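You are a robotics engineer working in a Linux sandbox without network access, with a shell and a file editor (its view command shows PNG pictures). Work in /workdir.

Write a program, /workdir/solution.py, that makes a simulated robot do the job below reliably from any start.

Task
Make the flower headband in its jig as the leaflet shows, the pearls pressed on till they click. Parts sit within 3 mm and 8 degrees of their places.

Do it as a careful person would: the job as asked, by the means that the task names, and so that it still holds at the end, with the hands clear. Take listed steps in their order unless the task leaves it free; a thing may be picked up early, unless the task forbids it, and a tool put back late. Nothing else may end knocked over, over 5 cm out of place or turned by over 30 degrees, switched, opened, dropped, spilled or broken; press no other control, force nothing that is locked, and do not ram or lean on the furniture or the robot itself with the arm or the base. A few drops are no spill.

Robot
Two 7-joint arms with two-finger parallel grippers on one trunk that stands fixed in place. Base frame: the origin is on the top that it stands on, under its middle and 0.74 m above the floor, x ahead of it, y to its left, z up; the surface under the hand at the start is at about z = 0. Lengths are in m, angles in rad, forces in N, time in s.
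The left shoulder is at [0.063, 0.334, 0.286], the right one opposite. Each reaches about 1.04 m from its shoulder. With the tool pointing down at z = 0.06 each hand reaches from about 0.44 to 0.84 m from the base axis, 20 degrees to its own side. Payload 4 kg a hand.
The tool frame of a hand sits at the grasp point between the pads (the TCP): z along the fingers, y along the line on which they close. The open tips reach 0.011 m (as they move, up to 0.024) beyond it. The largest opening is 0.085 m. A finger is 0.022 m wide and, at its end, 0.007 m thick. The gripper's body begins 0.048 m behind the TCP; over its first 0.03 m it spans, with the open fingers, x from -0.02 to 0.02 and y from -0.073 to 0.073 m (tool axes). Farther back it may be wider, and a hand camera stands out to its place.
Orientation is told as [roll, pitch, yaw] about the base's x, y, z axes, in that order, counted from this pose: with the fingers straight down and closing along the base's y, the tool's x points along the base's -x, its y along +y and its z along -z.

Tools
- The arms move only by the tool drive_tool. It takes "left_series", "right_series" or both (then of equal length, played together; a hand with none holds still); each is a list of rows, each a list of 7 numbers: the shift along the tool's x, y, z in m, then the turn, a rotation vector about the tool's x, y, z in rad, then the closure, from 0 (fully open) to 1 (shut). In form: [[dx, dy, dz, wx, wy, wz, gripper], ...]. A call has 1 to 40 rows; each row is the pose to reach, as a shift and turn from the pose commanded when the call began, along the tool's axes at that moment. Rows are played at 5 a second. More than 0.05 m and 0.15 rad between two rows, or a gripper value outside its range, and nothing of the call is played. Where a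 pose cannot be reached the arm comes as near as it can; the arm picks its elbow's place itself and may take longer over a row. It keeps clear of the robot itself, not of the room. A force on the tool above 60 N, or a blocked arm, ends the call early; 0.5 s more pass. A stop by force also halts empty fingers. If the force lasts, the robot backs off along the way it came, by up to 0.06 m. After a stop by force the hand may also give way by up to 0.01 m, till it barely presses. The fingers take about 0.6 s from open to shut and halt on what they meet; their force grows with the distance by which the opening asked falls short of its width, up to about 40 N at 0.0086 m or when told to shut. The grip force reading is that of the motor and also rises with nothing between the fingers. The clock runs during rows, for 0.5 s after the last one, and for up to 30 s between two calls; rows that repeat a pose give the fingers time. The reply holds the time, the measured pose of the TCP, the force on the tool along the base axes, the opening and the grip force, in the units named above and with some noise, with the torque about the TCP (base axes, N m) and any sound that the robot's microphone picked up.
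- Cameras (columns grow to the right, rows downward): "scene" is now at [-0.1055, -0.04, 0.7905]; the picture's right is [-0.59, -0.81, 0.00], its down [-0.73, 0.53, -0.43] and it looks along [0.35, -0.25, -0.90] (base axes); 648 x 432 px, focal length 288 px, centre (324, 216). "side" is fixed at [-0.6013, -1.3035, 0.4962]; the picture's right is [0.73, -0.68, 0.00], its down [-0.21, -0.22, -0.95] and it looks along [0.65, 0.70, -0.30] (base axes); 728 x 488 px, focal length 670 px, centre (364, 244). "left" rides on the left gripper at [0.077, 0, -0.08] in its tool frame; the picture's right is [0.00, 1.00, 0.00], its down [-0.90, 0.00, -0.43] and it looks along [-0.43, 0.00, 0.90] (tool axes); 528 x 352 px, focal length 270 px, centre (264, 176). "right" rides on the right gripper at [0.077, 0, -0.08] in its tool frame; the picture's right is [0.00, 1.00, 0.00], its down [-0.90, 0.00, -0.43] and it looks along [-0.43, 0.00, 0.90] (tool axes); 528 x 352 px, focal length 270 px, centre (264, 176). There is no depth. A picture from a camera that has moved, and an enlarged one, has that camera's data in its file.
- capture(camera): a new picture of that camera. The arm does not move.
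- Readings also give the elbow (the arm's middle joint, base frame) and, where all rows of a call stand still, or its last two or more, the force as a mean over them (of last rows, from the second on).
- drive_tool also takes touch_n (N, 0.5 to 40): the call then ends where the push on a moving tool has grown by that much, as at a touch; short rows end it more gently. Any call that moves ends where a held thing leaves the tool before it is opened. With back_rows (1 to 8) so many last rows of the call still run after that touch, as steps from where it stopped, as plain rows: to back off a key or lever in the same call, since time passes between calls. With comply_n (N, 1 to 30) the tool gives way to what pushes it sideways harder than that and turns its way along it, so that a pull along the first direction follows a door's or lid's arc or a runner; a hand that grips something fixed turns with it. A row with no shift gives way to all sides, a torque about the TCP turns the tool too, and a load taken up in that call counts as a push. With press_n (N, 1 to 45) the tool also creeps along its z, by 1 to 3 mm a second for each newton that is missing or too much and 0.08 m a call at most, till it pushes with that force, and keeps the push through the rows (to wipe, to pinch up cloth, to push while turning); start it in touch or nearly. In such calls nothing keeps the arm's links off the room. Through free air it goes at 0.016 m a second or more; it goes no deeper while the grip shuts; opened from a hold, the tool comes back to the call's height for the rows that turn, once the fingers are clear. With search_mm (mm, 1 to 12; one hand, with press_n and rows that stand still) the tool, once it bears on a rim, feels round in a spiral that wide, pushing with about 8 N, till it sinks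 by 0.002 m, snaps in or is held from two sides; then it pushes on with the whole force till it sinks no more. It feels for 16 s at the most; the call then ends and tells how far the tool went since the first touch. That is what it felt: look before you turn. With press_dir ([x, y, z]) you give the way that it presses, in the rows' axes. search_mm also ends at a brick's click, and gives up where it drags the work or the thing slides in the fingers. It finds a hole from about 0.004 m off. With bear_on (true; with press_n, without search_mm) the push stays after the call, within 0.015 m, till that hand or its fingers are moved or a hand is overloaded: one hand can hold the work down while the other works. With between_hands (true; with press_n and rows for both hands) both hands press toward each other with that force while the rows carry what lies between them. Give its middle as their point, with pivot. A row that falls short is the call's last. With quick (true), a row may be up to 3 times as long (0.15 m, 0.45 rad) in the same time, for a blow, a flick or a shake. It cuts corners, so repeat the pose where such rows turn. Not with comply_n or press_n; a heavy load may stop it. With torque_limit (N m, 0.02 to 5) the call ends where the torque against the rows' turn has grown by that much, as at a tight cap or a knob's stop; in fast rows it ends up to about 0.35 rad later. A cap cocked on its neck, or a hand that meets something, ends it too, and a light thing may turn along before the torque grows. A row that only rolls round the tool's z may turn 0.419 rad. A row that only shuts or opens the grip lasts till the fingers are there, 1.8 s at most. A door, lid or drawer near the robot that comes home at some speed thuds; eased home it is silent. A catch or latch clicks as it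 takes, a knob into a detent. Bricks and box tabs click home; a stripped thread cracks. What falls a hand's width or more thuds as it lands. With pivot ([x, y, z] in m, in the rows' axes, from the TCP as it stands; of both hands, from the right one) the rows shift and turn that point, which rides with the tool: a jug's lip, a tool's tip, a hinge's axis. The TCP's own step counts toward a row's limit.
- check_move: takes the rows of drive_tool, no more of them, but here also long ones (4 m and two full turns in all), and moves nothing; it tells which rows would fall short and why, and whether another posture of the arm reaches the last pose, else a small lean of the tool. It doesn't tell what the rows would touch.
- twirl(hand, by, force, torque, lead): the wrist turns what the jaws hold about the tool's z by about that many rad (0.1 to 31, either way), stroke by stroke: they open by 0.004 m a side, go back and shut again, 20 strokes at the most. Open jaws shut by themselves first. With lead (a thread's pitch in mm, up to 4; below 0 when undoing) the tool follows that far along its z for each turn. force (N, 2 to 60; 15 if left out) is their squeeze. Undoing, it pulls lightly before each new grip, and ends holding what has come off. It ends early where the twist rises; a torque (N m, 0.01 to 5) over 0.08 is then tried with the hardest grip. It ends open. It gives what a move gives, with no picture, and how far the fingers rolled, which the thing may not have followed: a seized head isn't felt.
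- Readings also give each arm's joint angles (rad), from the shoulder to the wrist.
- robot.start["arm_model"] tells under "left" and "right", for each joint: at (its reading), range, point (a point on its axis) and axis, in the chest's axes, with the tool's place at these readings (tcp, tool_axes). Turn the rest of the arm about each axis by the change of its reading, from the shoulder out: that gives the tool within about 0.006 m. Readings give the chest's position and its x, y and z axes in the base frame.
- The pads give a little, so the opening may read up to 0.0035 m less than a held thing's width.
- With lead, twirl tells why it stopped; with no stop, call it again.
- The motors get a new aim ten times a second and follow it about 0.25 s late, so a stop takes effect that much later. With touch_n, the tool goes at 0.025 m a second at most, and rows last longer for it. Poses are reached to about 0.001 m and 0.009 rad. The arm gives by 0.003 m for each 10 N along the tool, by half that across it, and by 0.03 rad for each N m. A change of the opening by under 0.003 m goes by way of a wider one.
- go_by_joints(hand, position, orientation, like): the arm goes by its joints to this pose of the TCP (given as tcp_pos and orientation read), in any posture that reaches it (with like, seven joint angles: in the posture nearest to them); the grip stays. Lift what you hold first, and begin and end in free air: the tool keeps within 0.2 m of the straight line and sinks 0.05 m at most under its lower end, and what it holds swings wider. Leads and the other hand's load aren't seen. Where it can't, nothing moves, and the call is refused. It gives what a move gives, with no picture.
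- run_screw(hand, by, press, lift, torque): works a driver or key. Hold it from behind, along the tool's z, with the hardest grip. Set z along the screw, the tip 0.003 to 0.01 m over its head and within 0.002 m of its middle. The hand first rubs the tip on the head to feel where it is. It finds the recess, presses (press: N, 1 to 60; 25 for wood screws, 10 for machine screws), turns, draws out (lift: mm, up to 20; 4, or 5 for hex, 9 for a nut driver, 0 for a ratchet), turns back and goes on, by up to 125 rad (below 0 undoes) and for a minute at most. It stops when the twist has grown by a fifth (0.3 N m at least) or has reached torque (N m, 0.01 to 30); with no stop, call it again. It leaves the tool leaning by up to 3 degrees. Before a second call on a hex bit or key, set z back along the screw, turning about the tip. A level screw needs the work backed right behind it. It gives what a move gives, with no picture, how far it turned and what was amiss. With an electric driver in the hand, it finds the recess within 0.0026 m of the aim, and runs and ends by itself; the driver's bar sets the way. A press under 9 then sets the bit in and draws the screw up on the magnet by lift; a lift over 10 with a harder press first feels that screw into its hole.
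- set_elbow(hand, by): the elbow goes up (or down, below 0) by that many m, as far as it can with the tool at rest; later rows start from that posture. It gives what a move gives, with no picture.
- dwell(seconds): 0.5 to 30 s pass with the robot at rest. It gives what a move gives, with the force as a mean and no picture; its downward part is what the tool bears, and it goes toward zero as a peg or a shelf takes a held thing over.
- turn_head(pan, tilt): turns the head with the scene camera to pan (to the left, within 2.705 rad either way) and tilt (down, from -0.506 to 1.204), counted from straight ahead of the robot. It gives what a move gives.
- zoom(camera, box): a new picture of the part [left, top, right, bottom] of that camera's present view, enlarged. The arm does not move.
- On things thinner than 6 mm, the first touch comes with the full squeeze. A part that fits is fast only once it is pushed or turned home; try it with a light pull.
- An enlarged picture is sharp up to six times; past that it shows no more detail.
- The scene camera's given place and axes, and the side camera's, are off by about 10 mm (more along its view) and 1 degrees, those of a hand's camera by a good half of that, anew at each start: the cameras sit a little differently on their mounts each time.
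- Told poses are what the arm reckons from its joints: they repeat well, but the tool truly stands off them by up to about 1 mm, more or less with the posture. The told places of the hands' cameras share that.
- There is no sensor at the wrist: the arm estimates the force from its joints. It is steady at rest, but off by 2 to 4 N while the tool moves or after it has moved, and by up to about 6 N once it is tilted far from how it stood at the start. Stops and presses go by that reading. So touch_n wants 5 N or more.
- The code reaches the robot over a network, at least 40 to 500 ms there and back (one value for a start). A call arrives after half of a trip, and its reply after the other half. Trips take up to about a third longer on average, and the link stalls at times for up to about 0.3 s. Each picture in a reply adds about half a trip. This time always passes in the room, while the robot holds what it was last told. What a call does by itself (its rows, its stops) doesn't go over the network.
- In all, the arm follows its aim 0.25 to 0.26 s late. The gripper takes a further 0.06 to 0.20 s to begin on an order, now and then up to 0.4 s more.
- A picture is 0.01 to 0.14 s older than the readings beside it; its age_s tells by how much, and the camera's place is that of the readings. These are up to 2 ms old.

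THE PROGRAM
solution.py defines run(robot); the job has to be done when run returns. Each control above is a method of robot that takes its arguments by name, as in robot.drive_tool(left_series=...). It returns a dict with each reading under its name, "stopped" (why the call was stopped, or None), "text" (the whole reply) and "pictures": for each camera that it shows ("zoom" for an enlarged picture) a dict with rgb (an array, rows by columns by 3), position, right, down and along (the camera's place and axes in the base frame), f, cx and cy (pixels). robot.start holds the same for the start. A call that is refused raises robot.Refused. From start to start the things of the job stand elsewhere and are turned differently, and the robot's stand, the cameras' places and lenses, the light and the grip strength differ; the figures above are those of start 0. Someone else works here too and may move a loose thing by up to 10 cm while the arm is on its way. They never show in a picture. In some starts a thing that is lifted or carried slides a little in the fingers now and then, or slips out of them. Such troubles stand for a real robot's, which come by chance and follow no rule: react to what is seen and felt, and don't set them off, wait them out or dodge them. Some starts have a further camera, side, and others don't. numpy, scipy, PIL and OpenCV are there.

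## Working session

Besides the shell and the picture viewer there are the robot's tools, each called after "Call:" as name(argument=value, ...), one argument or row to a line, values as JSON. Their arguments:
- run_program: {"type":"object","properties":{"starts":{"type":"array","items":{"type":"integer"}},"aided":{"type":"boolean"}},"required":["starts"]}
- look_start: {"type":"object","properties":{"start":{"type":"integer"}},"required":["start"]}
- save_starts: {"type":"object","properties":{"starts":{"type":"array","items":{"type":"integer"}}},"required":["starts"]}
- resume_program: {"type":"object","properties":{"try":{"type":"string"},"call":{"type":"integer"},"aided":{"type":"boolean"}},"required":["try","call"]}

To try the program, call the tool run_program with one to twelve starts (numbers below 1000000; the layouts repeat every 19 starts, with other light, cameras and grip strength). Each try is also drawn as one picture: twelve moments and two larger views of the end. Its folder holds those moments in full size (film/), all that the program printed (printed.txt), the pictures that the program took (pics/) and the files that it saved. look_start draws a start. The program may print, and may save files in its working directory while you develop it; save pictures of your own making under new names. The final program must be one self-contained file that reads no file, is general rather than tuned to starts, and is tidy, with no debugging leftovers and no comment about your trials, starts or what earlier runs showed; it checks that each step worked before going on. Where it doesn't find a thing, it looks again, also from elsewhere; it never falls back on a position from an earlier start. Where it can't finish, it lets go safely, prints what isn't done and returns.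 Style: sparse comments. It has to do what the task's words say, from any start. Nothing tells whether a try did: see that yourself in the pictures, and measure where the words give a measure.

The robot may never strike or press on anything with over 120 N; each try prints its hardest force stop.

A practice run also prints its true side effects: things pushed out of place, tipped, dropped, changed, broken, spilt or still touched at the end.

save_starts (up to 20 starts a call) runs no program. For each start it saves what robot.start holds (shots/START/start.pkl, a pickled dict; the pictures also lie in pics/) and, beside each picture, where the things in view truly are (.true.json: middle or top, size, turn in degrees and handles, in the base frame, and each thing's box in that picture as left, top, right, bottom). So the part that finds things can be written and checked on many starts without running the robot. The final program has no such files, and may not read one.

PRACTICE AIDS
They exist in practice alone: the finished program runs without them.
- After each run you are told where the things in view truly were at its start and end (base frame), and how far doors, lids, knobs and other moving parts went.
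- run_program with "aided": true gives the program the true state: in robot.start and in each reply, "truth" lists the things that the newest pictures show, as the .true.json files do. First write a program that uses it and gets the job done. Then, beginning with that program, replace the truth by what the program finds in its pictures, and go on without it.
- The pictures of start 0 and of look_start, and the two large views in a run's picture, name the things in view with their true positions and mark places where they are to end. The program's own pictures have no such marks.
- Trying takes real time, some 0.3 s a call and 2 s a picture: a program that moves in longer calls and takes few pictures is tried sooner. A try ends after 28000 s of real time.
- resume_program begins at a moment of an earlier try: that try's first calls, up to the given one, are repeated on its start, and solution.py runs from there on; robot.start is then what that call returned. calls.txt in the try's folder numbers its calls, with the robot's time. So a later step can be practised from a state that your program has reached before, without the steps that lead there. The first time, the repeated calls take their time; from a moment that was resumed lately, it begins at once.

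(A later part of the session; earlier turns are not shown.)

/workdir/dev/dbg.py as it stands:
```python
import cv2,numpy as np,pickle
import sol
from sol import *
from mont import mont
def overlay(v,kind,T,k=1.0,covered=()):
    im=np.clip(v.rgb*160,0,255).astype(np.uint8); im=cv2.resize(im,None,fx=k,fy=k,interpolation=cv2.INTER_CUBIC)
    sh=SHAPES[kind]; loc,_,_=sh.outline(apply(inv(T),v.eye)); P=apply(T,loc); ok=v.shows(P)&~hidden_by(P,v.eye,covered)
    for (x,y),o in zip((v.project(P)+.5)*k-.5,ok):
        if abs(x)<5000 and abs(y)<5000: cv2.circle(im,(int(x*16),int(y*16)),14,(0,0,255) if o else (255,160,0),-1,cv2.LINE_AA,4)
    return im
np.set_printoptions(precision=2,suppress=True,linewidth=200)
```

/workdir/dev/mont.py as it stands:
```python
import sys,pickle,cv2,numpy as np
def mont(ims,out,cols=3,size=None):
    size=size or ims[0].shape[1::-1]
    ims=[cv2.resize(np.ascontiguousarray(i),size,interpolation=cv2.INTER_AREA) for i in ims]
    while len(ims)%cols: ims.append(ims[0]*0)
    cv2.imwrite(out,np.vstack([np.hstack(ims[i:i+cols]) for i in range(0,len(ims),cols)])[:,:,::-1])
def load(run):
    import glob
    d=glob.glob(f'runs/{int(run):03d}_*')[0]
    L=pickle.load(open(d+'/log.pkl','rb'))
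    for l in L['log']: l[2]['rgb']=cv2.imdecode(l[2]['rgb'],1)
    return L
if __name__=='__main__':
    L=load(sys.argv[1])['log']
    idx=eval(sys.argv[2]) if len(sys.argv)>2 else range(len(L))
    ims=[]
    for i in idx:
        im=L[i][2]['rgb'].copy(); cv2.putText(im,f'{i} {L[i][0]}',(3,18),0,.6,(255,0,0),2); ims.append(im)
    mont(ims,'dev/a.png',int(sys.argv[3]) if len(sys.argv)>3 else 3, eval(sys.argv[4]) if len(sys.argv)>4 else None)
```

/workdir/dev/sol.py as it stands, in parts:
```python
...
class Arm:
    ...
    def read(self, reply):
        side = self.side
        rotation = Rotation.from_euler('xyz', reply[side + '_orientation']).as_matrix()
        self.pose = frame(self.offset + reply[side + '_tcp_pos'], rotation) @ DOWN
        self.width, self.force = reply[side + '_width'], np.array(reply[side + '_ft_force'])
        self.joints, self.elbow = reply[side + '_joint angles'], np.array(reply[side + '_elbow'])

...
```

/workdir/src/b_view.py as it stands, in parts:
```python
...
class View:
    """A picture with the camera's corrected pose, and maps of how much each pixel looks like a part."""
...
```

```bash
cd /workdir; for s in 0 1 2 3 4 5 6 7 9 11; do echo "--- $s"; grep -E "calibrate (plate|arc x6)" runs/013_start$s/log.txt | awk 'NR%3!=1' | cut -c5-170; grep -E "plan|seat_band|in_hand band|!!" runs/013_start$s/log.txt | awk '/in_hand band|seat_band/{print; next} /plan/ && /w=0.005|w=0.029/{print}' | cut -c3-200; done
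```

```text
--- 0
fit6 calibrate plate x6 p=[ 270.49 -474.63   12.  ] yaw=0.0 d=[ 0.25 -0.04  0.  ] [ 0.    0.   -1.97] share=0.22/83  
fit7 calibrate arc x6 p=[ 270.28 -474.57   12.  ] yaw=0.0 d=[0.04 0.03 0.  ] [-0. -0. -0.] share=0.84/1071 [ 0.71  0.29 -1.02 10.42  9.16 -6.27] 
plan right lean=12 hold=[  5.28 -61.43  27.67] w=0.005 twist=20->-116
plan right lean=0 hold=[ -2.15 -61.46  25.92] w=0.005 twist=21->-137
  fit14 in_hand band x1 p=[ 282.11 -109.15   47.72] yaw=-102.5 d=[-0.28  0.03 -0.  ] [-0.   -0.    0.13] share=0.86/90   | truth d=[ 0.54  0.33 -0.28] yaw=168.0 tilt=0
  fit15 in_hand band x1 p=[ 281.63 -109.25   48.22] yaw=-101.9 d=[-1.13 -0.41 -0.49] [-0.    0.4  -0.42] share=0.81/86   | truth d=[0.06 0.23 0.22] yaw=168.0 tilt=0
  fit16 in_hand band x1 p=[ 269.66 -475.01   30.27] yaw=-0.3 d=[ 0.5  -0.48  0.  ] [0.   0.   0.38] share=0.55/59   | truth d=[ 0.66 -1.01  1.27] yaw=-90.0 tilt=0
  fit17 in_hand band x1 p=[ 269.77 -474.49   29.74] yaw=0.1 d=[0.04 0.04 0.53] [-0.   -0.07  0.01] share=0.73/78   | truth d=[ 0.77 -0.49  0.74] yaw=-90.0 tilt=0
#63 pic 19 right seat_band
  fit18 seat_band band x1 p=[ 269.88 -473.74   12.  ] yaw=-0.5 d=[-0.4   0.84 -0.  ] [-0.    0.   -0.52] share=0.58/232   | truth d=[-0.12  0.26  0.  ] yaw=-90.0 tilt=0
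plan right lean=0 hold=[ 0.    0.   18.77] w=0.0295 twist=-54->-64
--- 1
fit6 calibrate plate x6 p=[270.09 -75.74  12.  ] yaw=0.1 d=[-0.86  0.09  0.  ] [-0.   -0.    0.11] share=0.20/85  
fit7 calibrate arc x6 p=[270.95 -75.83  12.  ] yaw=0.1 d=[-0.01 -0.    0.  ] [-0. -0.  0.] share=0.86/1138 [-0.64 -0.83 -9.2   3.42  1.1   1.11] 
fit14 calibrate plate x6 p=[269.08 -74.55  12.  ] yaw=0.2 d=[-1.26  0.35  0.  ] [-0.   -0.    2.16] share=0.28/110  
fit15 calibrate arc x6 p=[270.33 -74.95  12.  ] yaw=0.2 d=[ 0. -0.  0.] [ 0. -0. -0.] share=0.96/1221 [ -3.59   1.46   6.69   9.85   3.84 -10.63] 
plan right lean=0 hold=[  9.62 -60.74  25.92] w=0.005 twist=102->-32
  fit20 in_hand band x1 p=[213.85 147.8   47.98] yaw=167.2 d=[-0.18  0.14 -0.  ] [-0.    0.   -0.46] share=0.69/132   | truth d=[ 0.41 -0.25 -0.02] yaw=77.0 tilt=0
  fit21 in_hand band x1 p=[213.78 147.61  47.33] yaw=166.8 d=[-0.52 -0.06  0.66] [-0.    0.06 -0.11] share=0.85/164   | truth d=[ 0.34 -0.44 -0.67] yaw=77.0 tilt=0
  fit22 in_hand band x1 p=[269.94 -75.04  29.64] yaw=0.1 d=[-0.26  0.1   0.  ] [-0.    0.   -0.08] share=0.56/110   | truth d=[-0.06 -0.04 -0.36] yaw=-90.0 tilt=0
  fit23 in_hand band x1 p=[270.04 -75.18  29.58] yaw=0.3 d=[-0.09  0.25  0.05] [-0.    0.28 -0.2 ] share=0.60/118   | truth d=[ 0.04 -0.18 -0.42] yaw=-90.0 tilt=0
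#77 pic 23 right seat_band
  fit24 seat_band band x1 p=[269.66 -74.75  12.  ] yaw=0.3 d=[-0.67  0.2  -0.  ] [0.   0.   0.14] share=0.52/182   | truth d=[-0.34 -0.75 -0.  ] yaw=-90.0 tilt=0
plan left lean=0 hold=[ 0.    0.   18.77] w=0.0295 twist=-29->-35
--- 2
fit6 calibrate plate x6 p=[ 269.69 -473.68   12.  ] yaw=-0.1 d=[0.15 0.33 0.  ] [-0.    0.   -0.06] share=0.31/113  
fit7 calibrate arc x6 p=[ 269.54 -474.01   12.  ] yaw=-0.1 d=[-0.  0.  0.] [-0.  0. -0.] share=0.92/1084 [ -1.12   2.56   2.42 -13.44  -3.4    4.29] 
plan right lean=6 hold=[-0.05 61.54 26.93] w=0.005 twist=-108->21
  fit12 in_hand band x1 p=[ 195.14 -140.65   48.59] yaw=-68.9 d=[ 0.83 -0.36  0.  ] [0.   0.   1.34] share=0.75/127   | truth d=[0.03 0.82 0.59] yaw=-159.0 tilt=0
  fit13 in_hand band x1 p=[ 195.12 -140.69   48.27] yaw=-68.9 d=[ 0.83 -0.32  0.32] [0.   0.28 1.32] share=0.78/133   | truth d=[0.   0.77 0.27] yaw=-159.0 tilt=0
  fit14 in_hand band x1 p=[ 269.5  -473.73   30.04] yaw=0.1 d=[-0.28  0.04 -0.  ] [ 0.    0.   -0.18] share=0.63/107   | truth d=[-0.5   0.27  0.04] yaw=-90.0 tilt=1
  fit15 in_hand band x1 p=[ 269.17 -473.86   29.71] yaw=0.3 d=[-0.75  0.16  0.35] [ 0.   -0.36 -0.39] share=0.65/112   | truth d=[-0.83  0.14 -0.29] yaw=-90.0 tilt=1
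#54 pic 16 right seat_band
  fit16 seat_band band x1 p=[ 269.34 -473.29   12.  ] yaw=-0.7 d=[-0.2   0.72  0.  ] [-0.   -0.   -0.66] share=0.58/199   | truth d=[-0.66  1.32  0.  ] yaw=-91.0 tilt=0
plan right lean=0 hold=[ 0.    0.   18.77] w=0.0295 twist=48->44
--- 3
fit6 calibrate plate x6 p=[269.55 -74.16  12.  ] yaw=0.2 d=[-0.9  -0.22  0.  ] [ 0.   -0.    0.17] share=0.33/134  
fit7 calibrate arc x6 p=[270.48 -73.98  12.  ] yaw=0.2 d=[ 0.03 -0.04  0.  ] [-0. -0. -0.] share=0.87/1100 [ 2.89 -2.23  7.57  3.92 -0.61  3.89] 
fit14 calibrate plate x6 p=[269.44 -75.7   12.  ] yaw=0.0 d=[-0.84  0.11  0.  ] [-0.   -0.    2.03] share=0.23/91  
fit15 calibrate arc x6 p=[270.28 -75.84  12.  ] yaw=0.0 d=[ 0.  0. -0.] [ 0. -0.  0.] share=0.90/1126 [-0.6   5.23  1.84 10.1   1.77  2.94] 
plan right lean=0 hold=[21.03 57.79 25.92] w=0.005 twist=28->107
  fit20 in_hand band x1 p=[196.5  208.04  48.98] yaw=-61.9 d=[-0.36 -0.07 -0.  ] [-0.    0.    0.25] share=0.73/62   | truth d=[ 0.83 -0.39  0.98] yaw=-152.0 tilt=0
  fit21 in_hand band x1 p=[196.39 207.85  48.03] yaw=-61.8 d=[-0.43 -0.21  0.96] [-0.    0.21  0.13] share=0.91/77   | truth d=[ 0.71 -0.58  0.03] yaw=-152.0 tilt=0
  fit22 in_hand band x1 p=[270.16 -76.19  30.35] yaw=0.2 d=[-0.08 -0.19 -0.  ] [-0.    0.   -0.19] share=0.58/49   | truth d=[ 0.16 -1.19 -0.65] yaw=-90.0 tilt=0
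  fit23 in_hand band x1 p=[268.13 -75.92  30.47] yaw=-1.4 d=[-0.16 -0.64 -0.1 ] [-0.    2.69  1.43] share=0.75/64   | truth d=[-1.87 -0.92 -0.53] yaw=-90.0 tilt=0
#76 pic 23 right seat_band
  fit24 seat_band band x1 p=[271.38 -75.84  12.  ] yaw=1.8 d=[ 1.1  0.  -0. ] [0.   0.   1.77] share=0.57/224   | truth d=[ 0.37 -1.07 -0.  ] yaw=-88.0 tilt=0
plan right lean=0 hold=[21.03 57.79 25.92] w=0.005 twist=108->107
  fit29 in_hand band x1 p=[271.61 -76.59  47.93] yaw=2.1 d=[ 0.29  0.11 -0.  ] [-0.    0.   -0.53] share=0.55/48   | truth d=[ 0.6  -0.82  0.93] yaw=-88.0 tilt=0
  fit30 in_hand band x1 p=[269.38 -76.67  47.46] yaw=0.2 d=[ 0.05 -0.68  0.52] [-0.    3.    1.34] share=0.78/67   | truth d=[-1.64 -0.9   0.46] yaw=-88.0 tilt=0
  fit31 in_hand band x1 p=[270.12 -76.21  29.69] yaw=0.2 d=[-0.09 -0.14 -0.  ] [-0.    0.   -0.01] share=0.75/63   | truth d=[ 0.1  -1.44 -1.31] yaw=-88.0 tilt=3
  fit32 in_hand band x1 p=[270.05 -76.16  29.78] yaw=0.2 d=[-0.08 -0.12 -0.09] [-0.    0.1   0.04] share=0.75/63   | truth d=[ 0.03 -1.39 -1.22] yaw=-88.0 tilt=3
#101 pic 29 right seat_band
  fit33 seat_band band x1 p=[270.88 -75.63  12.  ] yaw=1.9 d=[ 0.6   0.21 -0.  ] [0.   0.   1.84] share=0.49/192   | truth d=[-0.14 -0.86 -0.  ] yaw=-88.0 tilt=0
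plan right lean=0 hold=[21.03 57.79 25.92] w=0.005 twist=108->107
  fit38 in_hand band x1 p=[271.39 -75.88  48.24] yaw=1.6 d=[-0.6   0.09  0.  ] [-0.    0.    0.12] share=0.56/47   | truth d=[ 1.39 -0.5   0.24] yaw=-89.0 tilt=0
  fit39 in_hand band x1 p=[269.2  -75.91  47.74] yaw=-0.2 d=[-0.77 -0.66  0.56] [-0.    2.97  1.91] share=0.75/62   | truth d=[-0.8  -0.52 -0.26] yaw=-89.0 tilt=0
  fit40 in_hand band x1 p=[270.17 -75.97  29.64] yaw=-0.4 d=[-0.13 -0.21  0.  ] [-0.   0.   0.1] share=0.72/62   | truth d=[-0.83 -1.58 -1.36] yaw=-89.0 tilt=3
  fit41 in_hand band x1 p=[270.1  -75.89  29.93] yaw=-0.4 d=[-0.12 -0.16 -0.29] [-0.   -0.03  0.17] share=0.74/62   | truth d=[-0.9  -1.51 -1.07] yaw=-89.0 tilt=3
#126 pic 35 right seat_band
  fit42 seat_band band x1 p=[271.33 -75.56  12.  ] yaw=1.9 d=[ 1.05  0.28 -0.  ] [0.   0.   1.91] share=0.52/203   | truth d=[ 0.32 -0.79 -0.  ] yaw=-88.0 tilt=0
plan right lean=0 hold=[21.03 57.79 25.92] w=0.005 twist=108->107
  fit47 in_hand band x1 p=[271.49 -76.08  47.99] yaw=2.3 d=[-0.76  0.15  0.  ] [-0.    0.   -0.11] share=0.54/47   | truth d=[ 0.48 -0.31  0.99] yaw=-88.0 tilt=0
  fit48 in_hand band x1 p=[269.38 -76.01  47.33] yaw=0.6 d=[-0.88 -0.45  0.72] [-0.    3.21  1.58] share=0.76/68   | truth d=[-1.63 -0.24  0.33] yaw=-88.0 tilt=0
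  fit49 in_hand band x1 p=[269.89 -76.02  29.81] yaw=-0.2 d=[-0.21 -0.42 -0.  ] [-0.    0.    0.28] share=0.73/63   | truth d=[-0.11 -1.63 -1.19] yaw=-89.0 tilt=3
  fit50 in_hand band x1 p=[269.66 -75.96  29.82] yaw=-0.4 d=[-0.2  -0.45 -0.01] [-0.    0.35  0.45] share=0.72/62   | truth d=[-0.34 -1.58 -1.18] yaw=-89.0 tilt=3
#151 pic 41 right seat_band
  fit51 seat_band band x1 p=[271.26 -75.96  12.  ] yaw=1.8 d=[ 0.98 -0.13 -0.  ] [0.   0.   1.75] share=0.55/213   | truth d=[ 0.25 -1.2  -0.  ] yaw=-88.0 tilt=0
plan right lean=0 hold=[21.03 57.79 25.92] w=0.005 twist=108->107
  fit57 in_hand band x1 p=[271.9  -76.14  47.79] yaw=2.4 d=[0.16 0.06 0.  ] [-0.    0.   -0.66] share=0.53/47   | truth d=[ 0.89 -0.38  0.79] yaw=-88.0 tilt=0
  fit58 in_hand band x1 p=[269.67 -76.03  47.63] yaw=0.5 d=[-0.01 -0.54  0.21] [-0.    3.04  1.19] share=0.78/69   | truth d=[-1.34 -0.26  0.63] yaw=-88.0 tilt=0
  fit59 in_hand band x1 p=[270.11 -76.28  29.31] yaw=-0.0 d=[-0.16 -0.26 -0.  ] [-0.    0.    0.13] share=0.74/64   | truth d=[-0.91 -1.51 -1.69] yaw=-88.0 tilt=3
  fit60 in_hand band x1 p=[269.99 -76.24  29.29] yaw=-0.1 d=[-0.15 -0.26  0.02] [-0.    0.23  0.21] share=0.73/63   | truth d=[-1.02 -1.47 -1.71] yaw=-88.0 tilt=3
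#183 pic 50 right seat_band
  fit61 seat_band band x1 p=[271.32 -75.76  12.  ] yaw=1.7 d=[ 1.05  0.08 -0.  ] [0.   0.   1.66] share=0.53/207   | truth d=[ 0.31 -0.99 -0.  ] yaw=-88.0 tilt=0
plan left lean=0 hold=[ 0.    0.   18.77] w=0.0295 twist=-18->2
--- 4
fit6 calibrate plate x6 p=[270.07  26.1   12.  ] yaw=-0.3 d=[-0.19  0.44  0.  ] [-0.   -0.    1.68] share=0.19/75  
fit7 calibrate arc x6 p=[270.25  25.66  12.  ] yaw=-0.3 d=[-0.  0.  0.] [ 0. -0.  0.] share=0.92/1198 [-4.63 -3.01 -4.34 -6.22  3.45  7.88] 
fit14 calibrate plate x6 p=[269.49  23.89  12.  ] yaw=0.2 d=[-0.78  0.01  0.  ] [-0.   -0.    0.16] share=0.26/107  
fit15 calibrate arc x6 p=[270.28  23.89  12.  ] yaw=0.2 d=[0.   0.01 0.  ] [-0. -0.  0.] share=0.88/1106 [-5.48 -3.92  2.21  0.    6.48  3.8 ] 
plan right lean=0 hold=[  9.62 -60.74  25.92] w=0.005 twist=25->-44
  fit20 in_hand band x1 p=[195.67 282.57  47.76] yaw=88.5 d=[-1.34  0.34  0.  ] [-0.    0.    0.21] share=0.59/151   | truth d=[0.05 0.57 0.76] yaw=-1.0 tilt=0
  fit21 in_hand band x1 p=[195.13 282.59  47.03] yaw=88.4 d=[-1.28 -0.19  0.73] [-0.   -0.12  0.26] share=0.77/196   | truth d=[-0.49  0.59  0.03] yaw=-1.0 tilt=0
  fit22 in_hand band x1 p=[270.06  24.9   30.2 ] yaw=-0.3 d=[-0.08  0.29 -0.  ] [ 0.   -0.    0.17] share=0.49/125   | truth d=[ 1.06 -0.1  -0.8 ] yaw=-90.0 tilt=0
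  fit23 in_hand band x1 p=[269.88  24.58  30.52] yaw=0.2 d=[ 0.21  0.58 -0.33] [ 0.    0.4  -0.36] share=0.57/148   | truth d=[ 0.88 -0.42 -0.48] yaw=-90.0 tilt=0
#83 pic 23 right seat_band
  fit24 seat_band band x1 p=[269.85  25.94  12.  ] yaw=-0.9 d=[-0.4   0.28 -0.  ] [-0.   -0.   -0.58] share=0.38/145   | truth d=[ 0.85  0.56 -0.  ] yaw=-91.0 tilt=0
plan right lean=0 hold=[  9.62 -60.74  25.92] w=0.005 twist=-45->-44
  fit29 in_hand band x1 p=[269.98  25.15  48.51] yaw=-0.1 d=[0.45 0.78 0.  ] [-0.    0.   -0.26] share=0.49/126   | truth d=[0.98 0.15 0.51] yaw=-90.0 tilt=0
  fit30 in_hand band x1 p=[269.93  25.59  47.87] yaw=-0.2 d=[0.43 0.34 0.64] [ 0.   -0.01 -0.22] share=0.61/158   | truth d=[ 0.93  0.59 -0.13] yaw=-90.0 tilt=0
  fit31 in_hand band x1 p=[270.25  26.09  30.44] yaw=-0.2 d=[ 0.07  0.1  -0.  ] [ 0.    0.   -0.02] share=0.51/133   | truth d=[ 0.24 -0.3  -0.56] yaw=-91.0 tilt=0
  fit32 in_hand band x1 p=[270.14  26.03  30.49] yaw=-0.2 d=[-0.08  0.13 -0.05] [-0.    0.22 -0.01] share=0.58/148   | truth d=[ 0.14 -0.35 -0.51] yaw=-91.0 tilt=0
#108 pic 29 right seat_band
  fit33 seat_band band x1 p=[269.94  26.45  12.  ] yaw=-0.7 d=[-0.31  0.79 -0.  ] [-0.   -0.   -0.39] share=0.37/141   | truth d=[ 0.94  0.45 -0.  ] yaw=-90.0 tilt=0
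plan right lean=0 hold=[  9.62 -60.74  25.92] w=0.005 twist=-44->-44
  fit38 in_hand band x1 p=[270.06  25.77  48.31] yaw=0.2 d=[0.77 0.5  0.  ] [-0.   -0.   -0.67] share=0.53/136   | truth d=[ 0.06 -0.23  0.31] yaw=-90.0 tilt=0
  fit39 in_hand band x1 p=[270.2   25.98  47.69] yaw=-0.1 d=[0.65 0.32 0.61] [-0.    0.16 -0.41] share=0.60/155   | truth d=[ 0.2  -0.02 -0.31] yaw=-90.0 tilt=0
  fit40 in_hand band x1 p=[269.74  25.88  29.79] yaw=-0.1 d=[ 0.05  0.13 -0.  ] [ 0.    0.   -0.05] share=0.52/133   | truth d=[ 0.74 -0.12 -0.21] yaw=-90.0 tilt=0
  fit41 in_hand band x1 p=[269.63  25.85  29.7 ] yaw=-0.2 d=[-0.17  0.13  0.09] [0.   0.45 0.01] share=0.57/147   | truth d=[ 0.63 -0.15 -0.3 ] yaw=-90.0 tilt=0
#133 pic 35 right seat_band
  fit42 seat_band band x1 p=[269.84  26.59  12.  ] yaw=-0.5 d=[-0.41  0.93 -0.  ] [-0.   -0.   -0.21] share=0.43/162   | truth d=[ 0.84  0.59 -0.  ] yaw=-90.0 tilt=0
plan left lean=0 hold=[ 0.    0.   18.77] w=0.0295 twist=-9->-8
--- 5
fit6 calibrate plate x6 p=[218.49  74.97  12.  ] yaw=-0.2 d=[-0.93  0.34  0.  ] [-0.   -0.   -2.15] share=0.19/72  
fit7 calibrate arc x6 p=[219.44  74.66  12.  ] yaw=-0.2 d=[0. 0. 0.] [ 0. -0. -0.] share=0.91/1150 [ 0.48 -1.44  4.04  0.84 -1.14  7.02] 
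fit14 calibrate plate x6 p=[219.43  74.61  12.  ] yaw=-0.1 d=[ 0.55  0.18 -0.  ] [-0.    0.    1.85] share=0.34/137  
fit15 calibrate arc x6 p=[218.88  74.45  12.  ] yaw=-0.1 d=[ 0.   -0.01  0.  ] [-0.  0. -0.] share=0.94/1224 [ -2.55   0.02  -8.82 -12.03   0.79   4.96] 
plan right lean=0 hold=[ -2.15 -61.46  25.92] w=0.005 twist=15->-68
  fit20 in_hand band x1 p=[232.37 276.38  48.41] yaw=86.3 d=[-0.25 -0.14  0.  ] [-0.   -0.   -0.71] share=0.76/139   | truth d=[-1.1  -0.67  0.41] yaw=-4.0 tilt=0
  fit21 in_hand band x1 p=[232.22 276.42  47.73] yaw=86.2 d=[-0.36 -0.29  0.68] [-0.    0.27 -0.61] share=0.83/153   | truth d=[-1.24 -0.64 -0.27] yaw=-4.0 tilt=0
  fit22 in_hand band x1 p=[219.46  74.18  29.87] yaw=-0.5 d=[-0.49 -0.02 -0.  ] [-0.   0.   0.1] share=0.52/98   | truth d=[-1.54  0.18 -0.13] yaw=-90.0 tilt=0
  fit23 in_hand band x1 p=[219.52  74.13  29.68] yaw=-0.4 d=[-0.41  0.03  0.18] [-0.    0.29  0.06] share=0.51/96   | truth d=[-1.48  0.13 -0.32] yaw=-90.0 tilt=0
#80 pic 23 right seat_band
  fit24 seat_band band x1 p=[219.79  74.03  12.  ] yaw=-0.3 d=[ 0.36 -0.63 -0.  ] [-0.   0.  -0.1] share=0.51/188   | truth d=[-1.21  0.03  0.  ] yaw=-90.0 tilt=0
plan left lean=0 hold=[ 0.    0.   18.77] w=0.0295 twist=61->74
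--- 6
fit6 calibrate plate x6 p=[ 244.37 -144.37   12.  ] yaw=44.9 d=[0.13 0.03 0.  ] [ 0.    0.   -3.08] share=0.29/120  
fit7 calibrate arc x6 p=[ 244.3  -144.49   12.  ] yaw=44.9 d=[-0.01  0.01 -0.  ] [0. 0. 0.] share=0.95/1251 [ 2.69 -2.52 -1.9   2.67  7.32 10.82] 
fit14 calibrate plate x6 p=[ 243.86 -143.43   12.  ] yaw=44.7 d=[0.24 0.51 0.  ] [-0.    0.    0.68] share=0.18/70  
fit15 calibrate arc x6 p=[ 244.02 -143.98   12.  ] yaw=44.7 d=[-0.02  0.   -0.  ] [ 0.  0. -0.] share=0.89/1086 [ 3.78  3.94  5.34  2.31 -1.95 -5.78] 
plan left lean=0 hold=[21.03 57.79 25.92] w=0.005 twist=19->94
plan left lean=0 hold=[ 55.39 -53.49  25.31] w=0.029 twist=6->62
  fit22 in_hand band x1 p=[ 12.05 -59.26  48.65] yaw=-51.2 d=[-0.72  0.27  0.  ] [-0.    0.    4.19] share=0.31/23   | truth d=[ 5.77 -1.61 17.65] yaw=-138.0 tilt=15
  fit23 in_hand band x1 p=[  8.3  -61.16  31.45] yaw=-48.4 d=[-1.41  0.16  2.  ] [-0.   11.5   1.39] share=0.60/59   | truth d=[ 2.03 -3.51  0.45] yaw=-138.0 tilt=15
  fit24 in_hand band x1 p=[ 244.34 -143.19   30.55] yaw=44.7 d=[ 0.37 -0.14  0.  ] [-0.   -0.    0.01] share=0.43/43   | truth d=[0.62 1.63 3.55] yaw=-44.0 tilt=5
  fit25 in_hand band x1 p=[ 245.01 -144.23   24.87] yaw=45.7 d=[ 0.35 -0.44  0.4 ] [-0.    3.87 -1.06] share=0.59/60   | truth d=[ 1.29  0.6  -2.13] yaw=-44.0 tilt=5
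#85 pic 26 left seat_band
  fit26 seat_band band x1 p=[ 244.61 -144.98   12.  ] yaw=45.5 d=[-0.12 -0.56  0.  ] [ 0.   -0.    0.54] share=0.39/145   | truth d=[ 0.16  0.58 -0.  ] yaw=-45.0 tilt=0
plan left lean=0 hold=[21.03 57.79 25.92] w=0.005 twist=94->94
  fit31 in_hand band x1 p=[ 244.94 -144.47   48.05] yaw=44.8 d=[ 1.04 -0.35  0.  ] [ 0.   -0.    0.22] share=0.71/185   | truth d=[0.49 0.09 0.05] yaw=-45.0 tilt=0
  fit32 in_hand band x1 p=[ 245.05 -144.59   47.62] yaw=44.9 d=[ 0.95 -0.19  0.42] [0.   0.27 0.11] share=0.73/190   | truth d=[ 0.61 -0.03 -0.38] yaw=-45.0 tilt=0
  fit33 in_hand band x1 p=[ 243.92 -144.56   30.53] yaw=44.8 d=[ 0.02 -0.05 -0.  ] [0.   0.   0.06] share=0.63/162   | truth d=[ 0.48 -0.01  0.53] yaw=-45.0 tilt=1
  fit34 in_hand band x1 p=[ 243.89 -144.52   30.56] yaw=44.8 d=[-0.02 -0.11 -0.03] [0.   0.18 0.05] share=0.63/164   | truth d=[0.44 0.04 0.56] yaw=-45.0 tilt=1
#110 pic 32 left seat_band
  fit35 seat_band band x1 p=[ 243.99 -144.22   12.  ] yaw=44.9 d=[-0.03  0.41 -0.  ] [-0.    0.   -0.05] share=0.44/165   | truth d=[ 0.55  0.34 -0.  ] yaw=-45.0 tilt=0
--- 7
fit6 calibrate plate x6 p=[268.28  24.65  12.  ] yaw=-0.1 d=[-0.86  0.09  0.  ] [-0.   -0.    3.89] share=0.23/82  
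fit7 calibrate arc x6 p=[269.09  24.49  12.  ] yaw=-0.1 d=[-0.03 -0.01 -0.  ] [-0.  0.  0.] share=0.91/1135 [-0.77  3.57  1.94  2.28  6.23 -7.81] 
fit14 calibrate plate x6 p=[267.92  24.62  12.  ] yaw=0.3 d=[-0.84 -0.06  0.  ] [0.  0.  0.3] share=0.23/93  
fit15 calibrate arc x6 p=[268.74  24.67  12.  ] yaw=0.3 d=[-0.02 -0.01  0.  ] [0. 0. 0.] share=0.89/1126 [ 1.06 -5.56  5.6  -7.14  6.28  8.47] 
plan right lean=0 hold=[21.03 57.79 25.92] w=0.005 twist=-26->99
  fit21 in_hand band x1 p=[221.78 301.2   47.93] yaw=-114.7 d=[-0.57 -0.01 -0.  ] [-0.    0.    0.12] share=0.73/61   | truth d=[-1.51 -0.74  0.93] yaw=155.0 tilt=0
  fit22 in_hand band x1 p=[221.72 301.28  46.96] yaw=-114.7 d=[-0.64 -0.11  0.98] [-0.    0.78  0.11] share=0.80/69   | truth d=[-1.57 -0.65 -0.04] yaw=155.0 tilt=0
  fit23 in_hand band x1 p=[269.31  24.36  29.97] yaw=-0.2 d=[-0.11 -0.39 -0.  ] [-0.    0.   -0.08] share=0.63/52   | truth d=[ 0.31 -0.64 -1.03] yaw=-90.0 tilt=1
  fit24 in_hand band x1 p=[267.51  24.65  30.17] yaw=-1.6 d=[-0.16 -0.74 -0.2 ] [-0.    2.29  1.33] share=0.81/68   | truth d=[-1.49 -0.35 -0.83] yaw=-90.0 tilt=1
#86 pic 25 right seat_band
  fit25 seat_band band x1 p=[268.28  25.12  12.  ] yaw=1.5 d=[-0.81  0.63  0.  ] [0.   0.   1.65] share=0.45/173   | truth d=[-1.72 -0.5   0.  ] yaw=-89.0 tilt=0
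plan left lean=0 hold=[ 0.    0.   18.77] w=0.0295 twist=-14->3
--- 9
fit6 calibrate plate x6 p=[267.2  -74.69  12.  ] yaw=0.3 d=[-1.07 -0.18  0.  ] [0.   0.   0.29] share=0.22/79  
fit7 calibrate arc x6 p=[268.26 -74.52  12.  ] yaw=0.3 d=[-0.01 -0.   -0.  ] [0. 0. 0.] share=0.91/1086 [ 4.52  7.66  1.03 -5.19 10.9  -3.99] 
fit14 calibrate plate x6 p=[267.89 -74.64  12.  ] yaw=0.1 d=[-1.27  0.27  0.  ] [-0.   -0.    0.12] share=0.23/94  
fit15 calibrate arc x6 p=[269.17 -74.9   12.  ] yaw=0.1 d=[0.01 0.01 0.  ] [ 0. -0.  0.] share=0.78/1018 [-1.08 -9.34 -4.26 -9.41  9.77  8.43] 
plan right lean=0 hold=[ 21.03 -57.79  25.92] w=0.005 twist=17->-20
  fit20 in_hand band x1 p=[124.53 123.5   48.28] yaw=71.3 d=[ 0.3  -0.55  0.  ] [-0.   -0.    0.21] share=0.72/181   | truth d=[-1.31 -0.7   0.28] yaw=-19.0 tilt=0
  fit21 in_hand band x1 p=[124.52 123.51  47.32] yaw=71.3 d=[ 0.26 -0.57  0.96] [-0.    0.61  0.19] share=0.83/210   | truth d=[-1.32 -0.69 -0.68] yaw=-19.0 tilt=0
  fit22 in_hand band x1 p=[268.99 -74.68  30.24] yaw=0.1 d=[-0.14 -0.04 -0.  ] [-0.   -0.    0.01] share=0.63/159   | truth d=[-2.01  0.32 -0.76] yaw=-90.0 tilt=0
  fit23 in_hand band x1 p=[269.08 -74.79  30.45] yaw=0.2 d=[ 0.06  0.09 -0.21] [-0.   -0.12 -0.12] share=0.66/168   | truth d=[-1.92  0.21 -0.55] yaw=-90.0 tilt=0
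#76 pic 23 right seat_band
  fit24 seat_band band x1 p=[268.92 -75.73  12.  ] yaw=0.6 d=[-0.25 -0.83  0.  ] [-0.    0.    0.48] share=0.55/208   | truth d=[-1.08 -0.73  0.  ] yaw=-90.0 tilt=0
plan right lean=6 hold=[ 1.86 -0.61 18.64] w=0.0295 twist=-28->-13
--- 11
fit6 calibrate plate x6 p=[268.3  124.26  12.  ] yaw=-0.2 d=[-1.16 -0.18  0.  ] [ 0.   -0.   -0.21] share=0.26/97  
fit7 calibrate arc x6 p=[269.46 124.44  12.  ] yaw=-0.2 d=[-0. -0.  0.] [-0. -0. -0.] share=0.96/1254 [-5.13 -1.24  1.7  18.82  1.85  6.93] 
fit14 calibrate plate x6 p=[267.93 123.48  12.  ] yaw=-0.2 d=[-1.48 -0.27 -0.  ] [-0.   -0.    1.81] share=0.37/138  
fit15 calibrate arc x6 p=[269.41 123.69  12.  ] yaw=-0.2 d=[-0.02  0.    0.  ] [-0.  0.  0.] share=0.82/1033 [  0.24  -4.12  10.11  -6.78   6.69 -14.29] 
plan left lean=6 hold=[57.81 21.1  26.93] w=0.005 twist=-61->-31
  fit20 in_hand band x1 p=[230.67 416.89  47.95] yaw=34.0 d=[ 0.11 -0.31  0.  ] [ 0.   -0.   -0.02] share=0.70/137   | truth d=[-0.1  -0.8  -0.05] yaw=-56.0 tilt=0
  fit21 in_hand band x1 p=[230.5  416.81  47.4 ] yaw=33.9 d=[ 0.15 -0.15  0.56] [-0.    0.1   0.06] share=0.82/160   | truth d=[-0.27 -0.89 -0.6 ] yaw=-56.0 tilt=0
  fit22 in_hand band x1 p=[268.32 123.43  29.77] yaw=0.1 d=[-0.21  0.24 -0.  ] [-0.    0.   -0.02] share=0.55/108   | truth d=[-0.68 -1.57 -0.23] yaw=-90.0 tilt=0
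  fit23 in_hand band x1 p=[268.91 123.21  30.31] yaw=0.2 d=[-0.02 -0.21 -0.58] [ 0.    0.39 -0.13] share=0.61/119   | truth d=[-0.09 -1.79  0.31] yaw=-90.0 tilt=0
#76 pic 23 left seat_band
  fit24 seat_band band x1 p=[269.02 124.    12.  ] yaw=-0.5 d=[-0.38  0.31 -0.  ] [-0.   -0.   -0.31] share=0.48/179   | truth d=[-0.98 -1.   -0.  ] yaw=-90.0 tilt=0
plan left lean=0 hold=[ 0.    0.   18.77] w=0.0295 twist=74->62
```

```bash
cd /workdir; python3 - <<'EOF'
s=open('dev/mont.py').read()
s=s.replace("""def load(run):
    import glob
    d=glob.glob(f'runs/{int(run):03d}_*')[0]
""","""def load(run):
    import glob
    r,*st=str(run).split('/')
    d=glob.glob(f'runs/{int(r):03d}_start'+(st[0] if st else '*'))[0]
""")
open('dev/mont.py','w').write(s)
EOF
cat >> dev/dbg.py <<'EOF'
from mont import load
def views_of(L,n):
    F=L['fits'][n]; out=[]
    for i,pose,hand in F['views']:
        tag,cam,p,x=L['log'][i]
        v=View(p,L['grey'][cam],L['fix'].get(cam,np.zeros(6))); v.hand=hand
        if 'fix' not in F['k']: v.pose=pose
        out.append(v)
    return out
def show(L,n,k=1.0):
    F=L['fits'][n]; v=views_of(L,n)[-1]; im=overlay(v,F['kind'],F['out'][0],k,F['k'].get('covered',()))
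    cv2.putText(im,f"{n} {F['who']} {F['out'][1]:.2f}",(3,18),0,.6,(255,0,0),2); return im
if __name__=='__main__':
    import sys
    ims=[]; cols=3; k=1
    for a in sys.argv[1:]:
        if a[0]=='c': cols=int(a[1:]); continue
        if a[0]=='k': k=float(a[1:]); continue
        r,ns=a.split(':'); L=load(r)
        for n in ns.split(','):
            if n[0]=='p':
                im=L['log'][int(n[1:])][2]['rgb'].copy(); im=cv2.resize(im,(int(528*k),int(352*k))); cv2.putText(im,f"{n} {L['log'][int(n[1:])][0]}",(3,18),0,.6,(255,0,0),2); ims.append(im)
            else: ims.append(show(L,int(n),k))
    mont(ims,'dev/a.png',cols)
EOF
python3 dev/dbg.py c2 k1.7 13/3:22,23,24 13/4:24 13/7:25 13/6:26
```

```text
(no output)
```

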